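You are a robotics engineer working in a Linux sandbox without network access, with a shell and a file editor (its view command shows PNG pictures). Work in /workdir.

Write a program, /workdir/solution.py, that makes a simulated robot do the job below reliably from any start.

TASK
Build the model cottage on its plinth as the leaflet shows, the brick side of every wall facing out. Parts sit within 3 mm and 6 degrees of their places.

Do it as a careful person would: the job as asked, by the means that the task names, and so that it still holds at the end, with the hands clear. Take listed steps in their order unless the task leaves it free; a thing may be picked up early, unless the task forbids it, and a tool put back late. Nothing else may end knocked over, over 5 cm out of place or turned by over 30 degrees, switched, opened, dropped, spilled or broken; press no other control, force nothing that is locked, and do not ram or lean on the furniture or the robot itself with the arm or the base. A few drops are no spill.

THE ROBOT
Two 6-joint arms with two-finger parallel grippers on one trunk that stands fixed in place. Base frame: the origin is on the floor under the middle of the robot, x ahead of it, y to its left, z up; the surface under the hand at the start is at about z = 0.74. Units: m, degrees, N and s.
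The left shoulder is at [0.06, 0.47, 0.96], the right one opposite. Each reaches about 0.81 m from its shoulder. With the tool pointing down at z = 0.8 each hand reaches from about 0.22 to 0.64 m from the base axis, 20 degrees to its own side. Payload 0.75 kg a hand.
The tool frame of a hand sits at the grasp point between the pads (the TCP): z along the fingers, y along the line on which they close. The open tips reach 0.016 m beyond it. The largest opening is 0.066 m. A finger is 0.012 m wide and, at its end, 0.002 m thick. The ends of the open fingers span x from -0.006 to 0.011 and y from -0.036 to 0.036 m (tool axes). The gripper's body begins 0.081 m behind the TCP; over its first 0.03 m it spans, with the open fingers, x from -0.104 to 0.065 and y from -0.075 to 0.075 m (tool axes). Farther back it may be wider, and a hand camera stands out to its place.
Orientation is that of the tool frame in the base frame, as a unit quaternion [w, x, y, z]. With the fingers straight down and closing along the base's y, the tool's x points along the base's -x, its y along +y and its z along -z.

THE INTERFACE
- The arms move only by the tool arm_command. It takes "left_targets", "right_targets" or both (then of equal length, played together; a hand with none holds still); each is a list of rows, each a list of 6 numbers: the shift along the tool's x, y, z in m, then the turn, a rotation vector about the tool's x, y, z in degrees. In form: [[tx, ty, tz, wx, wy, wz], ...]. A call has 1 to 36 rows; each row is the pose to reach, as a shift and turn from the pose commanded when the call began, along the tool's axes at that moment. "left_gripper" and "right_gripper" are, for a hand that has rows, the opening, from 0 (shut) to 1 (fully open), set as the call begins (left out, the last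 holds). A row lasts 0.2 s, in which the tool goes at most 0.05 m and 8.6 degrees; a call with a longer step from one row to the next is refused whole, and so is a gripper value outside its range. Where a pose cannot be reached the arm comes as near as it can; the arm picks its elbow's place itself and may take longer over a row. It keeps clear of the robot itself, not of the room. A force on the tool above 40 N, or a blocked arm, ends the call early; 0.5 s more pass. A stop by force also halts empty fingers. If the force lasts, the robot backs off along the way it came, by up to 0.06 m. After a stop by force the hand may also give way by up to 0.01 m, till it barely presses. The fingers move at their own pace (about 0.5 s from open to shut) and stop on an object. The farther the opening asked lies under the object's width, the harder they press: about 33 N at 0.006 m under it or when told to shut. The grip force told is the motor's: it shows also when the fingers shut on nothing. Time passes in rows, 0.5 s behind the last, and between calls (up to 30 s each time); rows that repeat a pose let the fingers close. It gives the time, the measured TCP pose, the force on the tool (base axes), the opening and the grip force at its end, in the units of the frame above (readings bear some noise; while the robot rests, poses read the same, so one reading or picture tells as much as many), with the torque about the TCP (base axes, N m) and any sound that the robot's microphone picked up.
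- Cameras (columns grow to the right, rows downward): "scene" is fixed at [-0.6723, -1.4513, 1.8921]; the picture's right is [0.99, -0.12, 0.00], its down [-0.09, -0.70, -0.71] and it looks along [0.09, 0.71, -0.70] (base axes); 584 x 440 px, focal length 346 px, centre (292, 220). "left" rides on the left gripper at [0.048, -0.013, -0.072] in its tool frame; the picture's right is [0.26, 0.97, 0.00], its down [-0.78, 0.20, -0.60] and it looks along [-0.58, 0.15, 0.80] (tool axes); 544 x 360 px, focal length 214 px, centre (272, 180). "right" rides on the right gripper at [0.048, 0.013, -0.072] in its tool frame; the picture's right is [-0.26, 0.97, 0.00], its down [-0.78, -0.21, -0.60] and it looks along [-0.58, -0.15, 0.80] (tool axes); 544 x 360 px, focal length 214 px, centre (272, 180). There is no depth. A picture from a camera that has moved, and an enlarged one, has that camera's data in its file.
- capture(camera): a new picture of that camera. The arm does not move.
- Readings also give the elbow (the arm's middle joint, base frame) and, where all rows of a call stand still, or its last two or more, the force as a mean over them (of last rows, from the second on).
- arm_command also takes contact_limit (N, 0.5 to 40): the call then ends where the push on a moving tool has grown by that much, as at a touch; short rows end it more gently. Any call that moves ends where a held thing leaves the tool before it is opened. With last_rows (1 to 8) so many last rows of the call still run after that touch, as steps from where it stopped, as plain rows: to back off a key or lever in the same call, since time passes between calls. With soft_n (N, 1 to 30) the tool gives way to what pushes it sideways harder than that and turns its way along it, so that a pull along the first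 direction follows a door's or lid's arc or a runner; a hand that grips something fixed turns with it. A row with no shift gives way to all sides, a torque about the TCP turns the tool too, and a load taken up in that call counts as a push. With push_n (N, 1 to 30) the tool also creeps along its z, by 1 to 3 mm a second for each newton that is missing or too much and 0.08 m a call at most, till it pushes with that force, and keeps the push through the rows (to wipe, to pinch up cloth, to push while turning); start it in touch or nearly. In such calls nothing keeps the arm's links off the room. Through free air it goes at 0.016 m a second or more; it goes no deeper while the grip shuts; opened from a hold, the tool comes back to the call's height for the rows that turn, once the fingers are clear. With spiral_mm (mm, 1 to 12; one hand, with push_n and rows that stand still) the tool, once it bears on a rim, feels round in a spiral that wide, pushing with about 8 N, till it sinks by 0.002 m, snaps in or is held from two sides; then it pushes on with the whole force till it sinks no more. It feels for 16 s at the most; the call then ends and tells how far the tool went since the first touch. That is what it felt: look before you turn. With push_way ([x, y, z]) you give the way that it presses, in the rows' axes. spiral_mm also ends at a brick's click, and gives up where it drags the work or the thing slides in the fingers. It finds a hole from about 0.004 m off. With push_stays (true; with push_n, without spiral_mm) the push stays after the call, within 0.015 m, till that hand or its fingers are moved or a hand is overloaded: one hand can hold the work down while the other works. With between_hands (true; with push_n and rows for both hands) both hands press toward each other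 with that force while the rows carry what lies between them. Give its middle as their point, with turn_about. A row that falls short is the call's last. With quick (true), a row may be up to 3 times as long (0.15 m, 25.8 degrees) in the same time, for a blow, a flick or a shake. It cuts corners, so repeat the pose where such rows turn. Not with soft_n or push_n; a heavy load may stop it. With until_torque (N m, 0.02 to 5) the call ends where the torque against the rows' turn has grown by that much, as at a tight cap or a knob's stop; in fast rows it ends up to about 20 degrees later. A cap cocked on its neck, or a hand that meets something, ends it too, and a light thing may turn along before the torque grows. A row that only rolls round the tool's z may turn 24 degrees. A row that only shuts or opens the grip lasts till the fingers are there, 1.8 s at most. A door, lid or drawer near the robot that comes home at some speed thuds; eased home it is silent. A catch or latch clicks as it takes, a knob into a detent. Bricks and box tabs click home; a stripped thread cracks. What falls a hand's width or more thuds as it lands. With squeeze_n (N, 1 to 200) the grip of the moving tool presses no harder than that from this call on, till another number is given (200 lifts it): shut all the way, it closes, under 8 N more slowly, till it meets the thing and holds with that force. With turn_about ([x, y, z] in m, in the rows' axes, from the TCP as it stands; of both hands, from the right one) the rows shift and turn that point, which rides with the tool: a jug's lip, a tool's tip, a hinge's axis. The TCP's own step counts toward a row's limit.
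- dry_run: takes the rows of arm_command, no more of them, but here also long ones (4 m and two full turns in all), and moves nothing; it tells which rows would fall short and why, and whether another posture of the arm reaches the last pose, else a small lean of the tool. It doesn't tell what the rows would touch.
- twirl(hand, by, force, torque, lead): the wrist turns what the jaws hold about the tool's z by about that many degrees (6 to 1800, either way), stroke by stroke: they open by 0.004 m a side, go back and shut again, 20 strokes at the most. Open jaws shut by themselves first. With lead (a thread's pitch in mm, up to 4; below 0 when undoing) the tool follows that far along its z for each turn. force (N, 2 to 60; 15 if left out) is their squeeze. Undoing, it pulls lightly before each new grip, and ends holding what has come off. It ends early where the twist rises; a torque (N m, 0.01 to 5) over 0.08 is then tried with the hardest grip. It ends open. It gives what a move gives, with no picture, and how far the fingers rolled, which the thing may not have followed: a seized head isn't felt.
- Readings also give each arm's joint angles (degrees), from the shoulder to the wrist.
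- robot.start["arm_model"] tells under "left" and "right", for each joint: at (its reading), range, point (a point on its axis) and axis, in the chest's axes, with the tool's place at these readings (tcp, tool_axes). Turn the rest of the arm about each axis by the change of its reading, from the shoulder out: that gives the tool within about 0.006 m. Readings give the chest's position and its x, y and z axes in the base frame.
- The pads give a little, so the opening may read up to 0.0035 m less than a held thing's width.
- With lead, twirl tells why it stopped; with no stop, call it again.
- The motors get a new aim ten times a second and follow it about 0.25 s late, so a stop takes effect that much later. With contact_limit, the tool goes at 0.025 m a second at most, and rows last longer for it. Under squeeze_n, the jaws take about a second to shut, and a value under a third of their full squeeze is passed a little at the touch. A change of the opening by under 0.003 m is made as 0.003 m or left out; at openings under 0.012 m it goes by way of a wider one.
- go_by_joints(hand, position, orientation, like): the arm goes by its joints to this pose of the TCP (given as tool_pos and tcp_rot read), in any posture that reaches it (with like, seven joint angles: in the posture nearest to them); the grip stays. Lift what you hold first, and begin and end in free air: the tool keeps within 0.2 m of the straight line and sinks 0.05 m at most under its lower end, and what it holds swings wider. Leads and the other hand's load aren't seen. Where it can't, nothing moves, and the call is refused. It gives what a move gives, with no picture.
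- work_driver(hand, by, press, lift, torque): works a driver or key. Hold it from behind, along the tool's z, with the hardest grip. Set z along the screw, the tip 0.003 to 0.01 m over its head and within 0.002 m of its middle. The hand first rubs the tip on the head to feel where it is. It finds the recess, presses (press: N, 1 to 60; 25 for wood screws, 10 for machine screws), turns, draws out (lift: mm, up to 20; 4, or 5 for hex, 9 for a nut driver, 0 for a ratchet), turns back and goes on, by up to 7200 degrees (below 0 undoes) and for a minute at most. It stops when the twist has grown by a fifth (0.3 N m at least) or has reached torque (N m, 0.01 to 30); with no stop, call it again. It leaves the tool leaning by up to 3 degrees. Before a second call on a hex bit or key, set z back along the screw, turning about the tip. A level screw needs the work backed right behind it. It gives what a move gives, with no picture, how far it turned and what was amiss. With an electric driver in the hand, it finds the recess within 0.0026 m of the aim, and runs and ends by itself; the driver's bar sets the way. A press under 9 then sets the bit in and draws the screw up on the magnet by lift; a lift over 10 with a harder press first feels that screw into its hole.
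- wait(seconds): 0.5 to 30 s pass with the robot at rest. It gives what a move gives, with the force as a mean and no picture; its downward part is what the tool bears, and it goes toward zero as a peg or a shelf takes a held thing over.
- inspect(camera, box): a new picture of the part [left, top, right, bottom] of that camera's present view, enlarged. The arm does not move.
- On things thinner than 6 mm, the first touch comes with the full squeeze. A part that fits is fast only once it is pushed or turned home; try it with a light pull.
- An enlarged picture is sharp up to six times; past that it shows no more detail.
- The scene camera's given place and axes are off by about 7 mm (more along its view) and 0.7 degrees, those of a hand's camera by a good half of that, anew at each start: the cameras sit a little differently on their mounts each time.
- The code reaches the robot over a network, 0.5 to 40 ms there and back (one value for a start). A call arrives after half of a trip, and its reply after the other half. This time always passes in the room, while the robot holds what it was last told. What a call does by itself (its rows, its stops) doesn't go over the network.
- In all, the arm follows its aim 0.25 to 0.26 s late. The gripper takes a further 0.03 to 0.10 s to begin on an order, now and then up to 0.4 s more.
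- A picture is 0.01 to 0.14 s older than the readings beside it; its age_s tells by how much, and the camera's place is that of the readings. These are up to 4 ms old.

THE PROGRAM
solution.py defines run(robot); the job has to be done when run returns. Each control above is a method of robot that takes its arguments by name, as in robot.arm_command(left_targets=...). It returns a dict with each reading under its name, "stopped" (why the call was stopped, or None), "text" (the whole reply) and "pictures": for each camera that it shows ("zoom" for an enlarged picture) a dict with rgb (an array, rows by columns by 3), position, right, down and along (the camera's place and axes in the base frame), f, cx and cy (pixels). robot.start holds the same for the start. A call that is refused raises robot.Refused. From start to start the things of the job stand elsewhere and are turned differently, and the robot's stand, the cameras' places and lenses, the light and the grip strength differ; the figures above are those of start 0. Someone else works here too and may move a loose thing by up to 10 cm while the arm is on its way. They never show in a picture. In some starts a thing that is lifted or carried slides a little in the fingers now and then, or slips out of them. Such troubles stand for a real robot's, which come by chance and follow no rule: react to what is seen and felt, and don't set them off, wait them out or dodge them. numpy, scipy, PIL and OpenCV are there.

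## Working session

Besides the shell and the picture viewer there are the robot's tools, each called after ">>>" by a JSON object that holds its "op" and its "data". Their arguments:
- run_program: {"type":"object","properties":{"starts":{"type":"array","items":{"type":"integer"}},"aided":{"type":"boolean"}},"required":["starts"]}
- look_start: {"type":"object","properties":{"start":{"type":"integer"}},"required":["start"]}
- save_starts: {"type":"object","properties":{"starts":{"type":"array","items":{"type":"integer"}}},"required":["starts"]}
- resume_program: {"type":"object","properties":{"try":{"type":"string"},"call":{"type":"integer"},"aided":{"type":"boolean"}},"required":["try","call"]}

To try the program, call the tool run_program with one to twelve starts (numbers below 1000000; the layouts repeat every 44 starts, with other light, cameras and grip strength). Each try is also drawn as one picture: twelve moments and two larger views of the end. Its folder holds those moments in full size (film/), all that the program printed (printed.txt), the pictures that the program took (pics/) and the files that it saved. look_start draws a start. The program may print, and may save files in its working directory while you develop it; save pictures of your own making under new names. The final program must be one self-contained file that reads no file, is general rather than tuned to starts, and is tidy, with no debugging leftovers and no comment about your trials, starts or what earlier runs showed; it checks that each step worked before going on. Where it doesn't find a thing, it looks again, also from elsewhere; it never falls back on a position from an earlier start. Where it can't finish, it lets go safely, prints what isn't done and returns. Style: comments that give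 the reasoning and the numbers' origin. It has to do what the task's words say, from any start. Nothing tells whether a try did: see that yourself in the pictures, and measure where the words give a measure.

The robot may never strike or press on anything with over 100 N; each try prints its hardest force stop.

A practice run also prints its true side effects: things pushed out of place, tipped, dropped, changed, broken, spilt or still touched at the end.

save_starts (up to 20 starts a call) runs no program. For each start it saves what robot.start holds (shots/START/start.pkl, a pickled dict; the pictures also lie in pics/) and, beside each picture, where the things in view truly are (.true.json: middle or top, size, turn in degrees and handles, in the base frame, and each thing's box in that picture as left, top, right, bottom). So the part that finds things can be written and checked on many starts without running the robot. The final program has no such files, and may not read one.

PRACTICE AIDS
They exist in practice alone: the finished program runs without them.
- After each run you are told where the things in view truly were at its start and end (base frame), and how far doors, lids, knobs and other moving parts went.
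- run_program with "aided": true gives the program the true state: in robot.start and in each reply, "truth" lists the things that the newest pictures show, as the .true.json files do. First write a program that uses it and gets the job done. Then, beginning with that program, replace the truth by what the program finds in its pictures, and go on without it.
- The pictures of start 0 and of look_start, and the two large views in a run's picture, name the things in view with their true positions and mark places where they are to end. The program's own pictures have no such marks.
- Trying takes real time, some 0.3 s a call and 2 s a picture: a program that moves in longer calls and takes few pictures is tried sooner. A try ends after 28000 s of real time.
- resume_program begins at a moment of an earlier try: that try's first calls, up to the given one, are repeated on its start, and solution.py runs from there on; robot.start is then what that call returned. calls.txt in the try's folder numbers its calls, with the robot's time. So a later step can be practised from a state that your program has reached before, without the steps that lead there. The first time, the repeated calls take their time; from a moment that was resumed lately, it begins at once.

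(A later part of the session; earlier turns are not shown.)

```bash
cd /workdir; wc -l src/*; cat src/j_search.py
```

```text
      0 src/__pycache__
    177 src/a_geometry.py
    115 src/b_shape.py
    307 src/c_kit.py
     43 src/c_robot.py
    327 src/d_fit.py
     71 src/e_kinematics.py
    172 src/f_arm.py
     53 src/g_plinth.py
    266 src/h_room.py
      8 src/head.txt
    250 src/i_plan.py
    188 src/j_look.py
    290 src/j_search.py
    231 src/k_survey.py
    293 src/l_build.py
    154 src/m_main.py
   2945 total
from j_look import *  # DEV

# ----------------------------------------------------------------------------
# Searching for a part that may lie anywhere and anyhow
# ----------------------------------------------------------------------------
# log(red / green), log(green / blue) and log(brightness) of MATERIALS, less those of the table in
# the same picture: medians over close pictures in many lights. They scatter the more, the stronger they are.
PALETTE = np.array([(0, 0, 0), (0.36, 0.36, -0.45), (0.09, -0.03, -0.22), (0.40, 0.31, -0.32), (0.79, 0.31, -0.9),
                    (0.34, 0.11, -1.1), (0.30, 0.38, -0.36), (0.30, 0.24, -0.58), (0.03, -0.15, -0.6),
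                    (0.62, 0.42, -0.55), (-0.33, 0.24, -1.25), (0.15, 0.03, -1.9)])
PALETTE_SPREAD = np.c_[0.035 + 0.16 * np.abs(PALETTE[:, :2]) + 0.05 * (PALETTE[:, 2:] < -1.5), np.full(len(PALETTE), 0.55)]
BLOCK = 2       # pixels are judged in blocks of 2 x 2


def colours_of(view):
    log = cv2.resize(view.log, tuple(view.size // BLOCK), interpolation=cv2.INTER_AREA)
    return log.reshape(-1, 3) @ np.array([[1, 0, 1 / 3], [-1, 1, 1 / 3], [0, -1, 1 / 3]])


def table_colour(views):
    """The table fills much of a wide picture, and is the least red thing in it."""
    colours = [colours_of(view)[view.open[::BLOCK, ::BLOCK].ravel()] for view in views]
    return np.median([np.median(c[c[:, 0] < np.percentile(c[:, 0], 35)], 0) for c in colours], 0)


class Evidence:
    """How much better each material explains each pixel of a view than what is known to be there."""

    def __init__(self, room, view, table):
        self.view, self.camera = view, view.tool @ view.mount
        self.rays, self.size = view.rays(BLOCK).reshape(-1, 3) @ self.camera[:3, :3].T, view.size // BLOCK
        self.free = view.open[::BLOCK, ::BLOCK].ravel()
        self.depth = (TABLE - self.camera[2, 3]) / np.minimum(self.rays[:, 2], -0.1)
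        # The table's near edge lies 0.2 m before the middle of the boards; anything may show beyond it.
        self.known = np.zeros((len(self.rays), len(MATERIALS)), np.float32)
        self.known[self.camera[0, 3] + self.rays[:, 0] * self.depth < room.places["outskirts"][0, 3] - 0.18] = 1
        self.known[:, 0] = 1
        off = (((colours_of(view) - table)[:, None] - PALETTE) / PALETTE_SPREAD) ** 2
        self.likely = (1 + off.sum(2) / 4) ** -3.5 / PALETTE_SPREAD.prod(1)      # Student's t
        # Plaster that faces up gets no warm light from the boards, and is as grey as the cobbles.
        plaster, cobble = map(MATERIALS.index, ("plaster", "cobble"))
        self.likely[:, plaster] = self.likely[:, [plaster, cobble]].max(1)
        self.add(real(room.bodies(())))

    def add(self, bodies):
        for _, shape, T in bodies:
            eye = apply(inv(T), self.camera[:3, 3])
            points = eye + self.rays * self.depth[:, None] @ T[:3, :3]
            near = np.flatnonzero(shape.bounds.entry(eye, points, 0) < 1)
            share = np.min([solid.entry(eye, points[near], 0) for solid in shape.solids], 0)
            self.depth[near] *= share
            self.known[near[share < 1]] = shape.shows
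        # The borders of known things are unsure by a block, and deep shade may be anywhere.
        known = cv2.dilate(self.known.reshape(*self.size[::-1], -1), np.ones((3, 3), np.uint8)).reshape(self.known.shape)
        known[:, -1] = np.maximum(known[:, -1], 0.3)
        ground = (known * self.likely).max(1, keepdims=True)
        self.odds = np.clip(np.log((self.likely + 1) / (ground + 1)), -3, 3)

    def read(self, points):
        """The blocks that points lie in, and whether these are in sight."""
        pixels, depth = self.view.project(self.camera, points)
        at = ((pixels + 0.5) / BLOCK).astype(int)
        index = np.clip(at[..., 1] * self.size[0] + at[..., 0], 0, len(self.depth) - 1)
        return index, self.view.inside(pixels, 0) & (depth < self.depth[index] + 4 * MM) & self.free[index]

    def score(self, patches, T):
        """For each pose of a part: the odds summed over what would be seen of it (square centimetres)."""
        turn = np.swapaxes(T[:, :3, :3], 1, 2)
        points = patches[:, :3] @ turn + T[:, None, :3, 3]
        facing = ((patches[:, 3:6] @ turn) * unit(self.camera[:3, 3] - T[:, None, :3, 3])).sum(2)
        index, seen = self.read(points)
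        return (self.odds[index, patches[:, 7].astype(int)] * seen * np.maximum(facing, 0)) @ patches[:, 6] * 1e4


def lookalikes(shape):
    """The turns about its middle that leave a part's bulk as it is; the first is none."""
    size = np.ptp(shape.corners, axis=0)
    turns = [R for R in Rotation.create_group("O").as_matrix().round() if np.allclose(np.abs(R @ size), size, rtol=0.15)]
    turns.sort(key=lambda R: -np.trace(R))
    return pose(shape.middle - np.array(turns) @ shape.middle, turns)


def twins_of(room, name, T):
    """A part's pose, and those that it may have been mistaken for. Only its grooves tell which way round a pier is."""
    twins = lookalikes(room.shapes[name])
    if len(part_of(name).turns) > 1:
        twins = twins[[0, twins[:, 2, 2].argmin()]]
    return T @ (pose(R=QUARTERS) if "pier" in name else twins if name in room.unsure else twins[:1])


def colour_score(evidence, shape, T):
    patches = shape.patches[:100].copy()
    patches[:, 6] *= shape.patches[:, 6].sum() / patches[:, 6].sum()
    return sum(e.score(patches, T) for e in evidence)


def climb(evidence, shape, T, steps, flips=0.3):
    """Improves each of some poses by trial and error, a share of the trials being lookalikes;
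    none sinks into the table."""
    centre, twins = pose(shape.middle), lookalikes(shape)
    for step in steps:
        tries = T[:, None] @ twins[RANDOM.integers(len(twins), size=(len(T), 12)) * (RANDOM.random((len(T), 12)) < flips)]
        change = RANDOM.normal(size=(len(T), 12, 6)) * spread(20, 7) * step * RANDOM.random((len(T), 12, 1))
        tries = np.concatenate([T[:, None], nudged(tries @ centre, change) @ inv(centre)], 1)
        lowest = (tries[..., 2, :3] @ shape.corners.T).min(-1) + tries[..., 2, 3]
        tries[..., 2, 3] += np.maximum(TABLE - lowest, 0)
        scores = colour_score(evidence, shape, tries.reshape(-1, 4, 4)).reshape(len(T), -1)
        T = tries[np.arange(len(T)), scores.argmax(1)]
    return T, scores.max(1)


def unlike(shape, T, scores, gap, count):
    """The best of some poses that put a part's middle or its bulk farther than `gap` from those of any better one."""
    R = T[:, :3, :3]
    bulk = R * np.ptp(shape.corners, axis=0) / 2 @ np.swapaxes(R, 1, 2)
    marks, distance, chosen = np.c_[R @ shape.middle + T[:, :3, 3], bulk.reshape(-1, 9)], np.full(len(T), np.inf), []
    while len(chosen) < count and distance.max() > gap:
        chosen.append(np.where(distance > gap, scores, -np.inf).argmax())
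        distance = np.minimum(distance, np.linalg.norm(marks - marks[chosen[-1]], axis=1))
    return T[chosen]


def outlying(room, points):
    """Which points lie over the other things beyond the boards, whose prints may look like the kit."""
    local = apply(inv(room.places["outskirts"]), points) * [1, 1, 0] + 0.01 * EZ
    return np.any([solid.outside(local) < 0 for solid in OUTSKIRTS.solids], 0)


def buried(room, shape, T):
    """For each pose, whether a part would lie too far within other things. Shaded wood looks like brick, so
    such poses can score well. A wall in its rack has 28 % of its faces in the slot."""
    points = shape.patches[:40, :3] @ np.swapaxes(T[:, :3, :3], 1, 2) + T[:, None, :3, 3]
    inside = np.zeros(points.shape[:2], bool)
    for solid, P in solids_of(real(room.bodies(()))):
        near = np.linalg.norm(T[:, :3, 3] - apply(P, solid.middle), axis=1) < solid.radius + 2 * shape.bounds.radius
        inside[near] |= solid.outside(apply(inv(P), points[near])) < 0
    return (inside.mean(1) > 0.45) | outlying(room, points.mean(1))


def proposals(room, evidence, shape, area):
    """Poses in an area where the colours speak for a part, best first."""
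    spots = grid(*area, TABLE + np.arange(0.005, 0.12, 0.008), 0.007)
    odds = -1e3 * outlying(room, spots)
    for e in evidence:
        index, seen = e.read(spots)
        odds = odds + e.odds[:, shape.shows > 0].max(1)[index] * seen
    spots = spots[np.argsort(-odds)[RANDOM.integers(700, size=6000)]]
    T = pose(spots, Rotation.from_quat(RANDOM.normal(size=(6000, 4))).as_matrix()) @ pose(-shape.middle)
    scores = colour_score(evidence, shape, T)
    for gap, count, steps in ((0.012, 200, (1.5, 1.5, 1, 1)), (0.01, 50, (1, 1, 0.7, 0.7, 0.5, 0.5)),
                              (0.008, 10, np.geomspace(0.6, 0.15, 15))):
        T, scores = climb(evidence, shape, unlike(shape, T, scores - 1e3 * buried(room, shape, T), gap, count), steps)
    return unlike(shape, T, scores - 1e3 * buried(room, shape, T), 0.008, 4)


def moved_poses(room, evidence, shape, last):
    """Where the colours speak for a part that someone has moved, by 0.1 m at most: it stands or lies as before."""
    n = 10000
    spots = apply(last, shape.middle) + RANDOM.uniform(-0.11, 0.11, (n, 3)) * [1, 1, 0]
    T = pose(spots, about(2, RANDOM.uniform(0, 2 * np.pi, n)) @ last[:3, :3]) @ pose(-shape.middle)
    T = unlike(shape, T, colour_score(evidence, shape, T) - 1e3 * buried(room, shape, T), 0.01, 20)
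    T, scores = climb(evidence, shape, T, np.geomspace(0.5, 0.15, 10), flips=0)
    return list(unlike(shape, T, scores - 1e3 * buried(room, shape, T), 0.02, 2))


def tour(room, side, postures):
    """Takes an arm to each of some postures that it can get to, the nearest first."""
    postures = list(postures)
    while postures:
        if room.visit(side, postures.pop(int(np.argmin(np.abs(postures - room.arms[side].q).max(1))))):
            yield room.arms[side]


def gather(room, points, count, scope=None, taken=()):
    """Pictures of `scope` from so many places that, with the views `taken`, see each of some points from unlike sides."""
    free = [side for side in SIDES if side not in room.held]
    options = [room.viewpoints(side, points, (0.22, 0.5), room.bodies(()), (25, 90), margin=0.025) for side in free]
    sides = np.repeat(free, [len(Q) for Q, _, _ in options])
    Q, cameras, seen = (np.concatenate(each) for each in zip(*options))
    sights = cameras[:, None, :3, 3] - points
    worth = seen / np.linalg.norm(sights, axis=2) * np.exp(-0.2 * strain(Q))[:, None]
    sights, novelty, times, chosen = unit(sights), np.ones(seen.shape), np.zeros(len(points)), []
    for view in taken:
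        novelty = np.minimum(novelty, np.linalg.norm(sights - unit((view.tool @ view.mount)[:3, 3] - points), axis=2) / (45 * DEG))
    for _ in range(min(count, len(Q))):
        k = (worth * novelty / (1 + times)).sum(1).argmax()
        novelty = np.where(seen[k], np.minimum(novelty, np.linalg.norm(sights - sights[k], axis=2) / (45 * DEG)), novelty)
        times, chosen = times + seen[k], chosen + [k]
    views = []
    for side in SIDES:
        if side in sides[chosen]:
            room.visit(OTHER[side], HOME[OTHER[side]])
            views += [arm.picture(points if scope is None else scope).kept()
                      for arm in tour(room, side, Q[chosen][sides[chosen] == side])]
    if not views:
        raise Trouble("no place to look from")
    return views


def align(room, views, point):
    """Corrects the poses that pictures were taken from by the known things in them."""
    near = [name for name in neighbours(room, point, (), 0.25, 5) if name not in BASES]
    fit = measure(room, views, "plinth", BASE_SLACK, [name for name in BASES[1:] if name in room.places] + near)
    adopt(room, fit, "plinth")
    for view in views:
        view.tool, view.slack = fit.poses[view.frame], HAND_SLACK / 3
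    return views


def likeliest(room, views, evidence, name, guesses):
    """Of some poses that differ in which way round a part is, the one that its edges and colours
    speak for the most, and its lead over the next; None if its edges are not there at all."""
    shape, found = SHAPES[kind_of(name)], []
    guesses, scores = climb(evidence, shape, guesses, np.geomspace(0.5, 0.15, 8), flips=0)
    for T in guesses[np.argsort(-scores)[:4]]:
        trial = room.imagined()
        put(trial, name, T)
        fit = measure(trial, views, name, spread(3, 2.5))
        support, colour = fit.support(name)[0], colour_score(evidence, shape, fit.poses[name][None])[0]
        found.append((support + 0.2 * colour / max(scores.max(), 1e-9), colour, fit))
        if len(found) == 1 and support < 0.8 * SEEN:
            break
    found.sort(key=lambda f: -f[0])
    rating, colour, fit = found[0]
    support, count = fit.support(name)
    note("  likeliest", name, fit.poses[name][:3, 3], count, [f"{f[2].support(name)[0]:.2f}/{f[1]:.0f}" for f in found])  # DEV
    note_views(fit)  # DEV
    if support > SEEN and count >= 30 and colour > 0 and not buried(room, shape, fit.poses[name][None])[0]:
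        return fit.poses[name], rating - max([f[0] for f in found[1:]], default=0)
    return None, 0


def confirm(room, name, T, turns, table):
    """Takes close pictures of a find from three sides, and from more while they leave open which
    way round it is; the part's pose, or None."""
    views, trial = [], room.imagined()
    for _ in range(2):
        put(trial, name, T)
        views += gather(trial, skin(trial, name, count=60)[0], 3, surround(trial, name, 0.025), views)
        T, lead = likeliest(room, views, [Evidence(room, view, table) for view in views], name, T @ turns)
        if T is None or lead > 2 * LEAD or len(part_of(name).turns) > 1:
            break
    return T


def search(room, names, middle, reach, hints):
    """Looks for some like parts within `reach` of a spot on the table, first the same way up
    at the poses `hints` and round where they last were. Tells whether all have been found."""
    shape, views = SHAPES[kind_of(names[0])], []
    area, twins = middle[:2, None] + [-reach, reach], lookalikes(shape)

    def missing():
        return [name for name in names if name not in room.places]

    def identify(guess, turns):
        name = missing()[0]
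        T = likeliest(room, views, evidence, name, guess @ turns)[0]
        T = None if T is None else confirm(room, name, T, turns, table)
        if T is not None:
            if name == "pot" and abs(T[2, 2]) > 0.9:        # its ends look too much alike to tell it from upright
                T = max(T @ twins, key=lambda twin: twin[2, 2])
            elif turns is twins:
                room.unsure.add(name)
            put(room, name, T)
            for each in evidence:
                each.add([(name, shape, T)])
        return T is not None

    def unlike_any(T, spots):
        return all(np.linalg.norm(apply(T, shape.middle) - spot) > 0.012 for spot in spots)

    for count in (6, 4):
        points = grid(*area, TABLE + 0.03, reach / 5.5)
        views += align(room, gather(room, points, count, taken=views), points.mean(0))
        table, misses = table_colour(views), []
        evidence = [Evidence(room, view, table) for view in views]
        lasts = [T for T in map(room.lost.get, missing()) if T is not None and np.abs(T[:2, 3] - middle[:2]).max() < reach / 2]
        for T in hints + [T for last in lasts for T in moved_poses(room, evidence, shape, last)]:
            if (missing() and unlike_any(T, [middle_of(room, name) for name in NAMES if name in room.places])
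                    and colour_score(evidence, shape, T @ twins).max() > 0):
                identify(T, twins[twins[:, 2, 2] > 0.9])
        while missing() and len(misses) < 3:
            fresh = [T for T in proposals(room, evidence, shape, area) if unlike_any(T, misses)]
            if not fresh:
                break
            if not identify(fresh[0], twins):
                misses.append(apply(fresh[0], shape.middle))
        if not missing():
            return True
    return Falsewc: src/__pycache__: Is a directory
```

```bash
cd /workdir; diff -ru src_047 src; cat dev/w7.py
```

```text
diff -ru src_047/j_search.py src/j_search.py
--- src_047/j_search.py	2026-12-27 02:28:16.342698991 +0000
+++ src/j_search.py	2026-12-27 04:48:45.609622073 +0000
@@ -7,7 +7,7 @@
 # the same picture: medians over close pictures in many lights. They scatter the more, the stronger they are.
 PALETTE = np.array([(0, 0, 0), (0.36, 0.36, -0.45), (0.09, -0.03, -0.22), (0.40, 0.31, -0.32), (0.79, 0.31, -0.9),
                     (0.34, 0.11, -1.1), (0.30, 0.38, -0.36), (0.30, 0.24, -0.58), (0.03, -0.15, -0.6),
-                    (0.63, 0.33, -0.45), (-0.33, 0.24, -1.25), (0.15, 0.03, -1.9)])
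+                    (0.62, 0.42, -0.55), (-0.33, 0.24, -1.25), (0.15, 0.03, -1.9)])
 PALETTE_SPREAD = np.c_[0.035 + 0.16 * np.abs(PALETTE[:, :2]) + 0.05 * (PALETTE[:, 2:] < -1.5), np.full(len(PALETTE), 0.55)]
 BLOCK = 2       # pixels are judged in blocks of 2 x 2
 
@@ -120,6 +120,12 @@
     return T[chosen]
 
 
+def outlying(room, points):
+    """Which points lie over the other things beyond the boards, whose prints may look like the kit."""
+    local = apply(inv(room.places["outskirts"]), points) * [1, 1, 0] + 0.01 * EZ
+    return np.any([solid.outside(local) < 0 for solid in OUTSKIRTS.solids], 0)
+
+
 def buried(room, shape, T):
     """For each pose, whether a part would lie too far within other things. Shaded wood looks like brick, so
     such poses can score well. A wall in its rack has 28 % of its faces in the slot."""
@@ -128,12 +134,13 @@
     for solid, P in solids_of(real(room.bodies(()))):
         near = np.linalg.norm(T[:, :3, 3] - apply(P, solid.middle), axis=1) < solid.radius + 2 * shape.bounds.radius
         inside[near] |= solid.outside(apply(inv(P), points[near])) < 0
-    return inside.mean(1) > 0.45
+    return (inside.mean(1) > 0.45) | outlying(room, points.mean(1))
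 
 
 def proposals(room, evidence, shape, area):
     """Poses in an area where the colours speak for a part, best first."""
-    spots, odds = grid(*area, TABLE + np.arange(0.005, 0.12, 0.008), 0.007), 0
+    spots = grid(*area, TABLE + np.arange(0.005, 0.12, 0.008), 0.007)
+    odds = -1e3 * outlying(room, spots)
     for e in evidence:
         index, seen = e.read(spots)
         odds = odds + e.odds[:, shape.shows > 0].max(1)[index] * seen
@@ -146,6 +153,16 @@
     return unlike(shape, T, scores - 1e3 * buried(room, shape, T), 0.008, 4)
 
 
+def moved_poses(room, evidence, shape, last):
+    """Where the colours speak for a part that someone has moved, by 0.1 m at most: it stands or lies as before."""
+    n = 10000
+    spots = apply(last, shape.middle) + RANDOM.uniform(-0.11, 0.11, (n, 3)) * [1, 1, 0]
+    T = pose(spots, about(2, RANDOM.uniform(0, 2 * np.pi, n)) @ last[:3, :3]) @ pose(-shape.middle)
+    T = unlike(shape, T, colour_score(evidence, shape, T) - 1e3 * buried(room, shape, T), 0.01, 20)
+    T, scores = climb(evidence, shape, T, np.geomspace(0.5, 0.15, 10), flips=0)
+    return list(unlike(shape, T, scores - 1e3 * buried(room, shape, T), 0.02, 2))
+
+
 def tour(room, side, postures):
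     """Takes an arm to each of some postures that it can get to, the nearest first."""
     postures = list(postures)
@@ -227,8 +244,8 @@
 
 
 def search(room, names, middle, reach, hints):
-    """Looks for some like parts within `reach` of a spot on the table, first upright at the poses
-    `hints`. Tells whether all have been found."""
+    """Looks for some like parts within `reach` of a spot on the table, first the same way up
+    at the poses `hints` and round where they last were. Tells whether all have been found."""
     shape, views = SHAPES[kind_of(names[0])], []
     area, twins = middle[:2, None] + [-reach, reach], lookalikes(shape)
 
@@ -240,9 +257,11 @@
         T = likeliest(room, views, evidence, name, guess @ turns)[0]
         T = None if T is None else confirm(room, name, T, turns, table)
         if T is not None:
-            put(room, name, T)
-            if turns is twins:
+            if name == "pot" and abs(T[2, 2]) > 0.9:        # its ends look too much alike to tell it from upright
+                T = max(T @ twins, key=lambda twin: twin[2, 2])
+            elif turns is twins:
                 room.unsure.add(name)
+            put(room, name, T)
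             for each in evidence:
                 each.add([(name, shape, T)])
         return T is not None
@@ -255,7 +274,8 @@
         views += align(room, gather(room, points, count, taken=views), points.mean(0))
         table, misses = table_colour(views), []
         evidence = [Evidence(room, view, table) for view in views]
-        for T in hints:
+        lasts = [T for T in map(room.lost.get, missing()) if T is not None and np.abs(T[:2, 3] - middle[:2]).max() < reach / 2]
+        for T in hints + [T for last in lasts for T in moved_poses(room, evidence, shape, last)]:
             if (missing() and unlike_any(T, [middle_of(room, name) for name in NAMES if name in room.places])
                     and colour_score(evidence, shape, T @ twins).max() > 0):
                 identify(T, twins[twins[:, 2, 2] > 0.9])
from w6 import *
start=int(sys.argv[1]); room,V=setup(start); I=sorted(V)
name='roof' if start==262 else 'pot'; shape=SHAPES[name]
old=room.places['roof board']@RACKS['roof board'][name]; j_search.note=print; j_search.note_views=lambda f:0
views=align(room,[V[i] for i in I[:6]],old[:3,3]); table=table_colour(views)
ev=[Evidence(room,v,table) for v in views]; twins=lookalikes(shape); up=twins[twins[:,2,2]>.9]
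for rep in range(3):
    t=time.time(); P=np.array(moved_poses(room,ev,shape,old))
    print('moved',round(time.time()-t,1),[(apply(T,shape.middle)*1000,round(T[2,2],2)) for T in P],colour_score(ev,shape,P))
    T=likeliest(room,views,ev,name,P[0]@up)[0]; print(None if T is None else (apply(T,shape.middle)*1000,T[2,2]))
    if len(I)==9 and T is not None:
        close=[V[i] for i in I[6:]]; T=likeliest(room,close,[Evidence(room,v,table) for v in close],name,T@up)[0]; print(' close',None if T is None else (apply(T,shape.middle)*1000,T[2,2]))
P=proposals(room,ev,shape,old[:2,3][:,None]+[-.16,.16])
print('any',[(apply(T,shape.middle),round(T[2,2],2)) for T in P],colour_score(ev,shape,P))
```

```bash
cd /workdir; cat src/k_survey.py; grep -n "lost" src/*.py; cat dev/w6.py
```

```text
from j_search import *  # DEV

# ----------------------------------------------------------------------------
# Getting to know the arms' errors and where things are, and finding them again after a trouble
# ----------------------------------------------------------------------------
AHEAD = upright(0.46, 0, PLINTH_TOP)        # the middle of what both arms reach


@contextlib.contextmanager
def keeping_high(room):
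    """While things may lie where they are not known to, the hands stay over them all."""
    if "plinth" in room.places:
        room.go_home()
    room.shapes["unknown"], room.places["unknown"] = UNKNOWN, np.eye(4)
    try:
        yield
    finally:
        del room.places["unknown"]


def calibrate_arms(room):
    """The plinth serves as the target: each hand sights it from about eight unlike postures."""
    plinth, sightings = AHEAD, []
    top = level((-0.11, 0.11), (-0.09, 0.09), 0)

    def sight(arm, enlarge):
        nonlocal plinth
        view = arm.picture(apply(plinth, top * enlarge))
        fits = [sight_plinth(view, plinth, spread(3, 15))]
        if fits[0].support("plinth")[0] < 0.62:
            fits += [sight_plinth(view, guess, spread(5, 25)) for guess in plinth_guesses(view)]
        fit = max(fits, key=lambda f: f.support("plinth")[0])
        support, count = fit.support("plinth")
        note("sight", arm.side, len(fits), round(support, 2), count)  # DEV
        if support > 0.58 and count > 100:      # wrong fits stay under 0.5
            seen = inv(view.tool @ view.mount) @ fit.poses["plinth"]
            sightings.append((arm.side, arm.reading, seen, fit.cov))
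            plinth = plinth if len(sightings) > 1 else upright(*fit.poses["plinth"][:2, 3], PLINTH_TOP, yaw_of(fit.poses["plinth"]))
            plinth, misfits = calibrate(room.arms, sightings, plinth)
            note("   ", plinth[:3, 3], yaw_of(plinth) / DEG, misfits.round(1))  # DEV

    room.go_home()
    for side in SIDES:
        def count():
            return sum(s[0] == side for s in sightings)

        for _ in range(6):      # steep, wide views until it is found
            if not count():
                aim = plinth[:3, 3] + RANDOM.normal(size=3) * (0.03, 0.06, 0) * (not sightings)
                Q, _, seen = room.viewpoints(side, aim + grid((-0.15, 0.15), (-0.2, 0.2), 0, 0.05), (0.34, 0.44),
                                             room.bodies([OTHER[side]]), (55, 90))
                for arm in tour(room, side, Q[cheapest(0.1 * strain(Q) - seen.mean(1), 1)]):
                    sight(arm, 4)
        for _ in range(3):
            if 0 < count() < 7:
                Q, _, seen = room.viewpoints(side, apply(plinth, np.r_[0.8 * top, [0 * EZ]]), (0.25, 0.42),
                                             room.bodies([OTHER[side]]), (30, 90), 400, 0.03)
                Q, chosen = Q[seen.sum(1) >= 4], [s[1] + room.arms[side].offsets for s in sightings if s[0] == side]
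                while len(chosen) < 8:
                    chosen.append(Q[np.linalg.norm((Q[:, None] - chosen) * [2, 2, 2, 1, 1.5, 0.6], axis=2).min(1).argmax()])
                for arm in tour(room, side, chosen[count():]):
                    sight(arm, 1.4 if count() < 2 else 1)
        room.go(side, HOME[side])
        if count() < 5:
            raise Trouble(f"the plinth is not found by the {side} camera")
    put(room, "plinth", plinth)
    room.first_plinth = plinth


def find_base(room, base, middle, yaws, riders):
    """Looks for a base round a spot, with the parts on it (name -> pose); tells whether it is there."""
    views, tried = gather(room, np.r_[middle, TABLE] + grid((-0.18, 0.18), (-0.18, 0.18), 0.01, 0.045), 3), []
    template, top, brightness = (plinth_template(), PLINTH_TOP, 0.5) if base == "plinth" else (board_template(base), TABLE + 0.008, 0)
    for T in matches(views, template, [(*middle, top)], yaws, brightness):
        if len(tried) < 4 and all(apart(T, G)[0] > 0.03 or apart(T, G)[1] > 15 * DEG for G in tried):
            tried.append(T)
            trial = room.imagined()
            put(trial, base, shifted(T, -EZ * SHAPES[base].solids[0].corners[:, 2].max()))
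            for name in riders:
                put(trial, name, trial.places[base] @ riders[name], base)
            fit = measure(trial, views, base, spread((0.05, 0.05, 2), (5, 5, 0.2)), [*riders] + ["plinth"] * (base != "plinth"))
            support = np.mean([support for support, count in map(fit.support, (base, *riders)) if count])
            note(base, round(support, 2), fit.poses[base][:3, 3])  # DEV
            if support > SEEN:
                room.__dict__.update(trial.__dict__)
                adopt(room, fit, base)
                return True
    return False


def find_board(room, board):
    """The boards lie at the two sides of the plinth; the one with the walls is looked for on the left first."""
    ways = np.array([0.28, -0.28] * 2) * (1 if board == "wall board" else -1)
    if not any(find_base(room, board, room.places["plinth"][:2, 3] + (0, way), np.arange(0, 360, 3) * DEG, RACKS[board]) for way in ways):
        raise Trouble(f"the {board} is not found")


def find_again(room, base):
    """For a base that has been moved."""
    T = room.places[base]
    riders = {name: inv(T) @ room.places[name] for name in room.bases if room.bases[name] == base}
    if not find_base(room, base, T[:2, 3], yaw_of(T) + np.arange(-45, 46, 3) * DEG, riders):
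        raise Trouble(f"the {base} is not where it was")


def find_leaflet(room):
    """The leaflet stands 0.2 m behind the middle of the kit, and leaves the hands little room there."""
    guesses = [room.places["outskirts"] @ upright(0.2, y, 0, -90 * DEG) for y in (0, -0.03, 0.03, -0.06, 0.06)]
    trial = room.imagined()
    put(trial, "leaflet", guesses[0])
    views = gather(trial, apply(guesses[0], SHAPES["leaflet"].edges[::3, 0] + (0, -0.01, 0.01)), 3, surround(trial, "leaflet", 0.07))
    fit = recognise(trial, views, "leaflet", spread((0.5, 0.3, 2), (12, 8, 1)), BASES, guesses)
    if not fit:
        raise Trouble("the leaflet is not found")
    put(room, "leaflet", fit.poses["leaflet"])


def survey(room):
    """Finds what is not known yet of the arms' errors and the things that carry or bound the work."""
    if all(name in room.places for name in (*BASES, "leaflet")):
        return
    with keeping_high(room):
        if "plinth" not in room.places:
            calibrate_arms(room)
        for board in RACKS:
            if board not in room.places:
                find_board(room, board)
        if "leaflet" not in room.places:
            room.shapes["outskirts"] = OUTSKIRTS
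            room.places["outskirts"] = pose(np.mean([room.places[board][:3, 3] for board in RACKS], 0))
            find_leaflet(room)


def free_sites(room, name):
    """The places on the plinth that are left for a part."""
    names, sites = next(step for step in STEPS if name in step[0])
    return [site for site in sites if all(apart(site, room.built[n])[0] > MM for n in names if n in room.built)]


def seat_of(room, name, T, sites, limit):
    """The one of some sites that a part at pose T sits at, within a share of the 3 mm and 6 degrees
    that are allowed; or None."""
    part = part_of(name)
    for site in (site @ turn for site in sites for turn in part.turns):
        off = inv(room.places["plinth"] @ site) @ T
        distance = np.linalg.norm(apply(off, part.shape.middle) - part.shape.middle)
        angle = np.arccos(min(off[2, 2], 1)) if len(part.turns) > 4 else apart(np.eye(4), off)[1]
        if distance < limit * 3 * MM and angle < limit * 6 * DEG:
            return site
    return None


def judge(room, name, T, limit):
    """Counts a part at pose T as built if it sits at a site that is left for it; else as lying where it does."""
    base = room.bases.get(name)
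    take_away(room, name)
    site = seat_of(room, name, T, free_sites(room, name), limit)
    note("judge", name, site is not None, min((change_to(room.places["plinth"] @ s @ t, T) / spread(1, 1) for s in free_sites(room, name) for t in part_of(name).turns), key=np.linalg.norm))  # DEV
    if site is None:
        put(room, name, T, base)
    else:
        put(room, name, room.places["plinth"] @ site, "plinth")
        room.built[name] = site
    return site is not None


def find_lost(room):
    """Searches for every part whose place is not known: where it was last, then round each base."""
    for names, _ in STEPS:
        names = [name for name in names if name in room.lost]
        if not names:
            continue
        sites = free_sites(room, names[0])
        racks = [room.places[board] @ T for board in RACKS for name, T in RACKS[board].items() if kind_of(name) == kind_of(names[0])]
        racks = racks or [room.places["wall board"] @ site(x, y, 0, 26) for x, y in PIER_RACK]
        hints = racks + [room.places["plinth"] @ T for T in sites if room.lost[names[0]] is not None]
        # Piers that have fallen out of their rack lie up to 0.2 m from its middle.
        areas = [(T[:3, 3], 0.16) for T in map(room.lost.get, names) if T is not None] or [(np.mean(racks, 0)[:3, 3], 0.22)]
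        with keeping_high(room):
            if not any(search(room, names, *area, hints) for area in areas + [(room.places[base][:3, 3], 0.25) for base in BASES]):
                raise Trouble(f"the {next(name for name in names if name in room.lost)} is not found")
        for name in names:
            judge(room, name, room.places[name], 0.75)


def pose_in(room, fit, name, base):
    return room.places[base] @ inv(fit.poses[base]) @ fit.poses[name]


def look_closely(room, name, base, limit):
    """Judges a part, or gives it up as lost, by close pictures from three sides; tells whether it is built in."""
    views = gather(room, skin(room, name, count=60)[0], 3, surround(room, name, 0.025))
    fit = recognise(room, views, name, LOOSE_SLACK, dict.fromkeys([base] + neighbours(room, middle_of(room, name), [name])))
    if not fit:
        lose(room, name)
    return fit is not None and judge(room, name, pose_in(room, fit, name, base), limit)


def recheck(room, name, base, views):
    """Whether a part is still where it was. If the general views speak against that, close ones decide."""
    fit = measure(room, views, name, LOOSE_SLACK, [base])
    note_fit(room, fit, name)  # DEV
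    (support, count), T = fit.support(name), pose_in(room, fit, name, base)
    if count < 40:      # hidden, and so out of harm's way
        return
    if support < SEEN or name in room.built and seat_of(room, name, T, [room.built[name]], 0.8) is None:
        look_closely(room, name, base, 0.9 if name in room.built else 0.75)
    elif name not in room.built:
        judge(room, name, T, 0.75)


def review(room, bases):
    """Looks whether the parts on and round some bases are still where they were."""
    with keeping_high(room):
        for base in bases:
            names = [name for name in NAMES if name in room.places and base == room.bases.get(name, min(
                BASES, key=lambda b: np.linalg.norm(middle_of(room, b) - middle_of(room, name))))]
            views = gather(room, np.concatenate([skin(room, name, count=20)[0] for name in (base, *names)]), 4,
                           np.concatenate([surround(room, name) for name in (base, *names)]))
            fit = recognise(room, views, base, BASE_SLACK, [name for name in names if name in room.bases])
            if not fit:
                find_again(room, base)
                fit = measure(room, views, base, BASE_SLACK, [name for name in names if name in room.bases])
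            adopt(room, fit, base)
            for view in views:
                view.tool, view.slack = fit.poses[view.frame], HAND_SLACK / 3
            # What is under a roof that sits right has been checked before, and cannot have got out.
            for name in names[::-1]:
                covered = "roof" in room.built and name in room.built and NAMES.index(name) < NAMES.index("roof")
                if not covered and name not in room.doubtful:
                    recheck(room, name, base, views)
src/h_room.py:42:        self.lost = dict.fromkeys(NAMES)                # name -> where it was last, if it has been seen
src/h_room.py:227:                    self.lost[name] = self.arms[side].tool @ grasp
src/j_look.py:28:    room.lost.pop(name, None)
src/j_look.py:40:    room.lost[name] = room.places[name]
src/j_search.py:277:        lasts = [T for T in map(room.lost.get, missing()) if T is not None and np.abs(T[:2, 3] - middle[:2]).max() < reach / 2]
src/k_survey.py:167:def find_lost(room):
src/k_survey.py:170:        names = [name for name in names if name in room.lost]
src/k_survey.py:176:        hints = racks + [room.places["plinth"] @ T for T in sites if room.lost[names[0]] is not None]
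src/k_survey.py:178:        areas = [(T[:3, 3], 0.16) for T in map(room.lost.get, names) if T is not None] or [(np.mean(racks, 0)[:3, 3], 0.22)]
src/k_survey.py:181:                raise Trouble(f"the {next(name for name in names if name in room.lost)} is not found")
src/k_survey.py:191:    """Judges a part, or gives it up as lost, by close pictures from three sides; tells whether it is built in."""
src/m_main.py:103:        find_lost(room)
from w4 import *
import j_search
def setup(start):
    room=load_cp(f'/workdir/dev/pot{start}.pkl',start); V={}
    for i,(p,tool,mount) in pickle.load(open(f'/workdir/dev/potviews{start}.pkl','rb')).items():
        V[i]=View(p,'x',tool,mount,hand_shape('left' if mount[1,3]<0 else 'right',66)).kept()
    return room,V
if __name__=='__main__':
    start=int(sys.argv[1]); room,V=setup(start); I=sorted(V); pot=np.array({1013:(.395,-.35,.76),1018:(.558,-.434,.76)}[start])
    old=room.places['roof board']@RACKS['roof board']['pot']
    views=align(room,[V[i] for i in I[:6]],old[:3,3]); table=table_colour(views); shape=SHAPES['pot']; print(table)
    ev=[Evidence(room,v,table) for v in views]; k=MATERIALS.index('clay')
    mont([v.rgb[...,::-1] for v in views]+[cv2.resize(cv2.applyColorMap(np.uint8((e.odds[:,k].reshape(e.size[::-1])+3)*42),cv2.COLORMAP_JET),(544,360)) for e in ev],6,f'/tmp/o{start}.jpg',scale=.55)
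    T=pose(pot-shape.middle); print('true',[round(colour_score([e],shape,T[None])[0],1) for e in ev])
    for v in views:
        px=v.project(v.tool@v.mount,np.array([pot,pot+[.0,.035,-.012]]))[0]; c=colours_of(v).reshape(*(v.size//2)[::-1],3)
        print([np.median(c[max(j-1,0):j+2,max(i-1,0):i+2].reshape(-1,3),0)-table for i,j in (px/2).astype(int)])
    for rep in range(2):
        P=proposals(room,ev,shape,old[:2,3][:,None]+[-.16,.16])
        print([(apply(T,shape.middle),round(T[2,2],2)) for T in P],colour_score(ev,shape,P))
    j_search.note=print
    T=likeliest(room,views,ev,'pot',T@lookalikes(shape)); print(T)
    if start==1013:
        close=[V[i] for i in I[6:]]
        for rep in range(3):
            R=likeliest(room,close,[Evidence(room,v,table) for v in close],'pot',T[0]@lookalikes(shape)); print(R[0][2,2],R[1])
```

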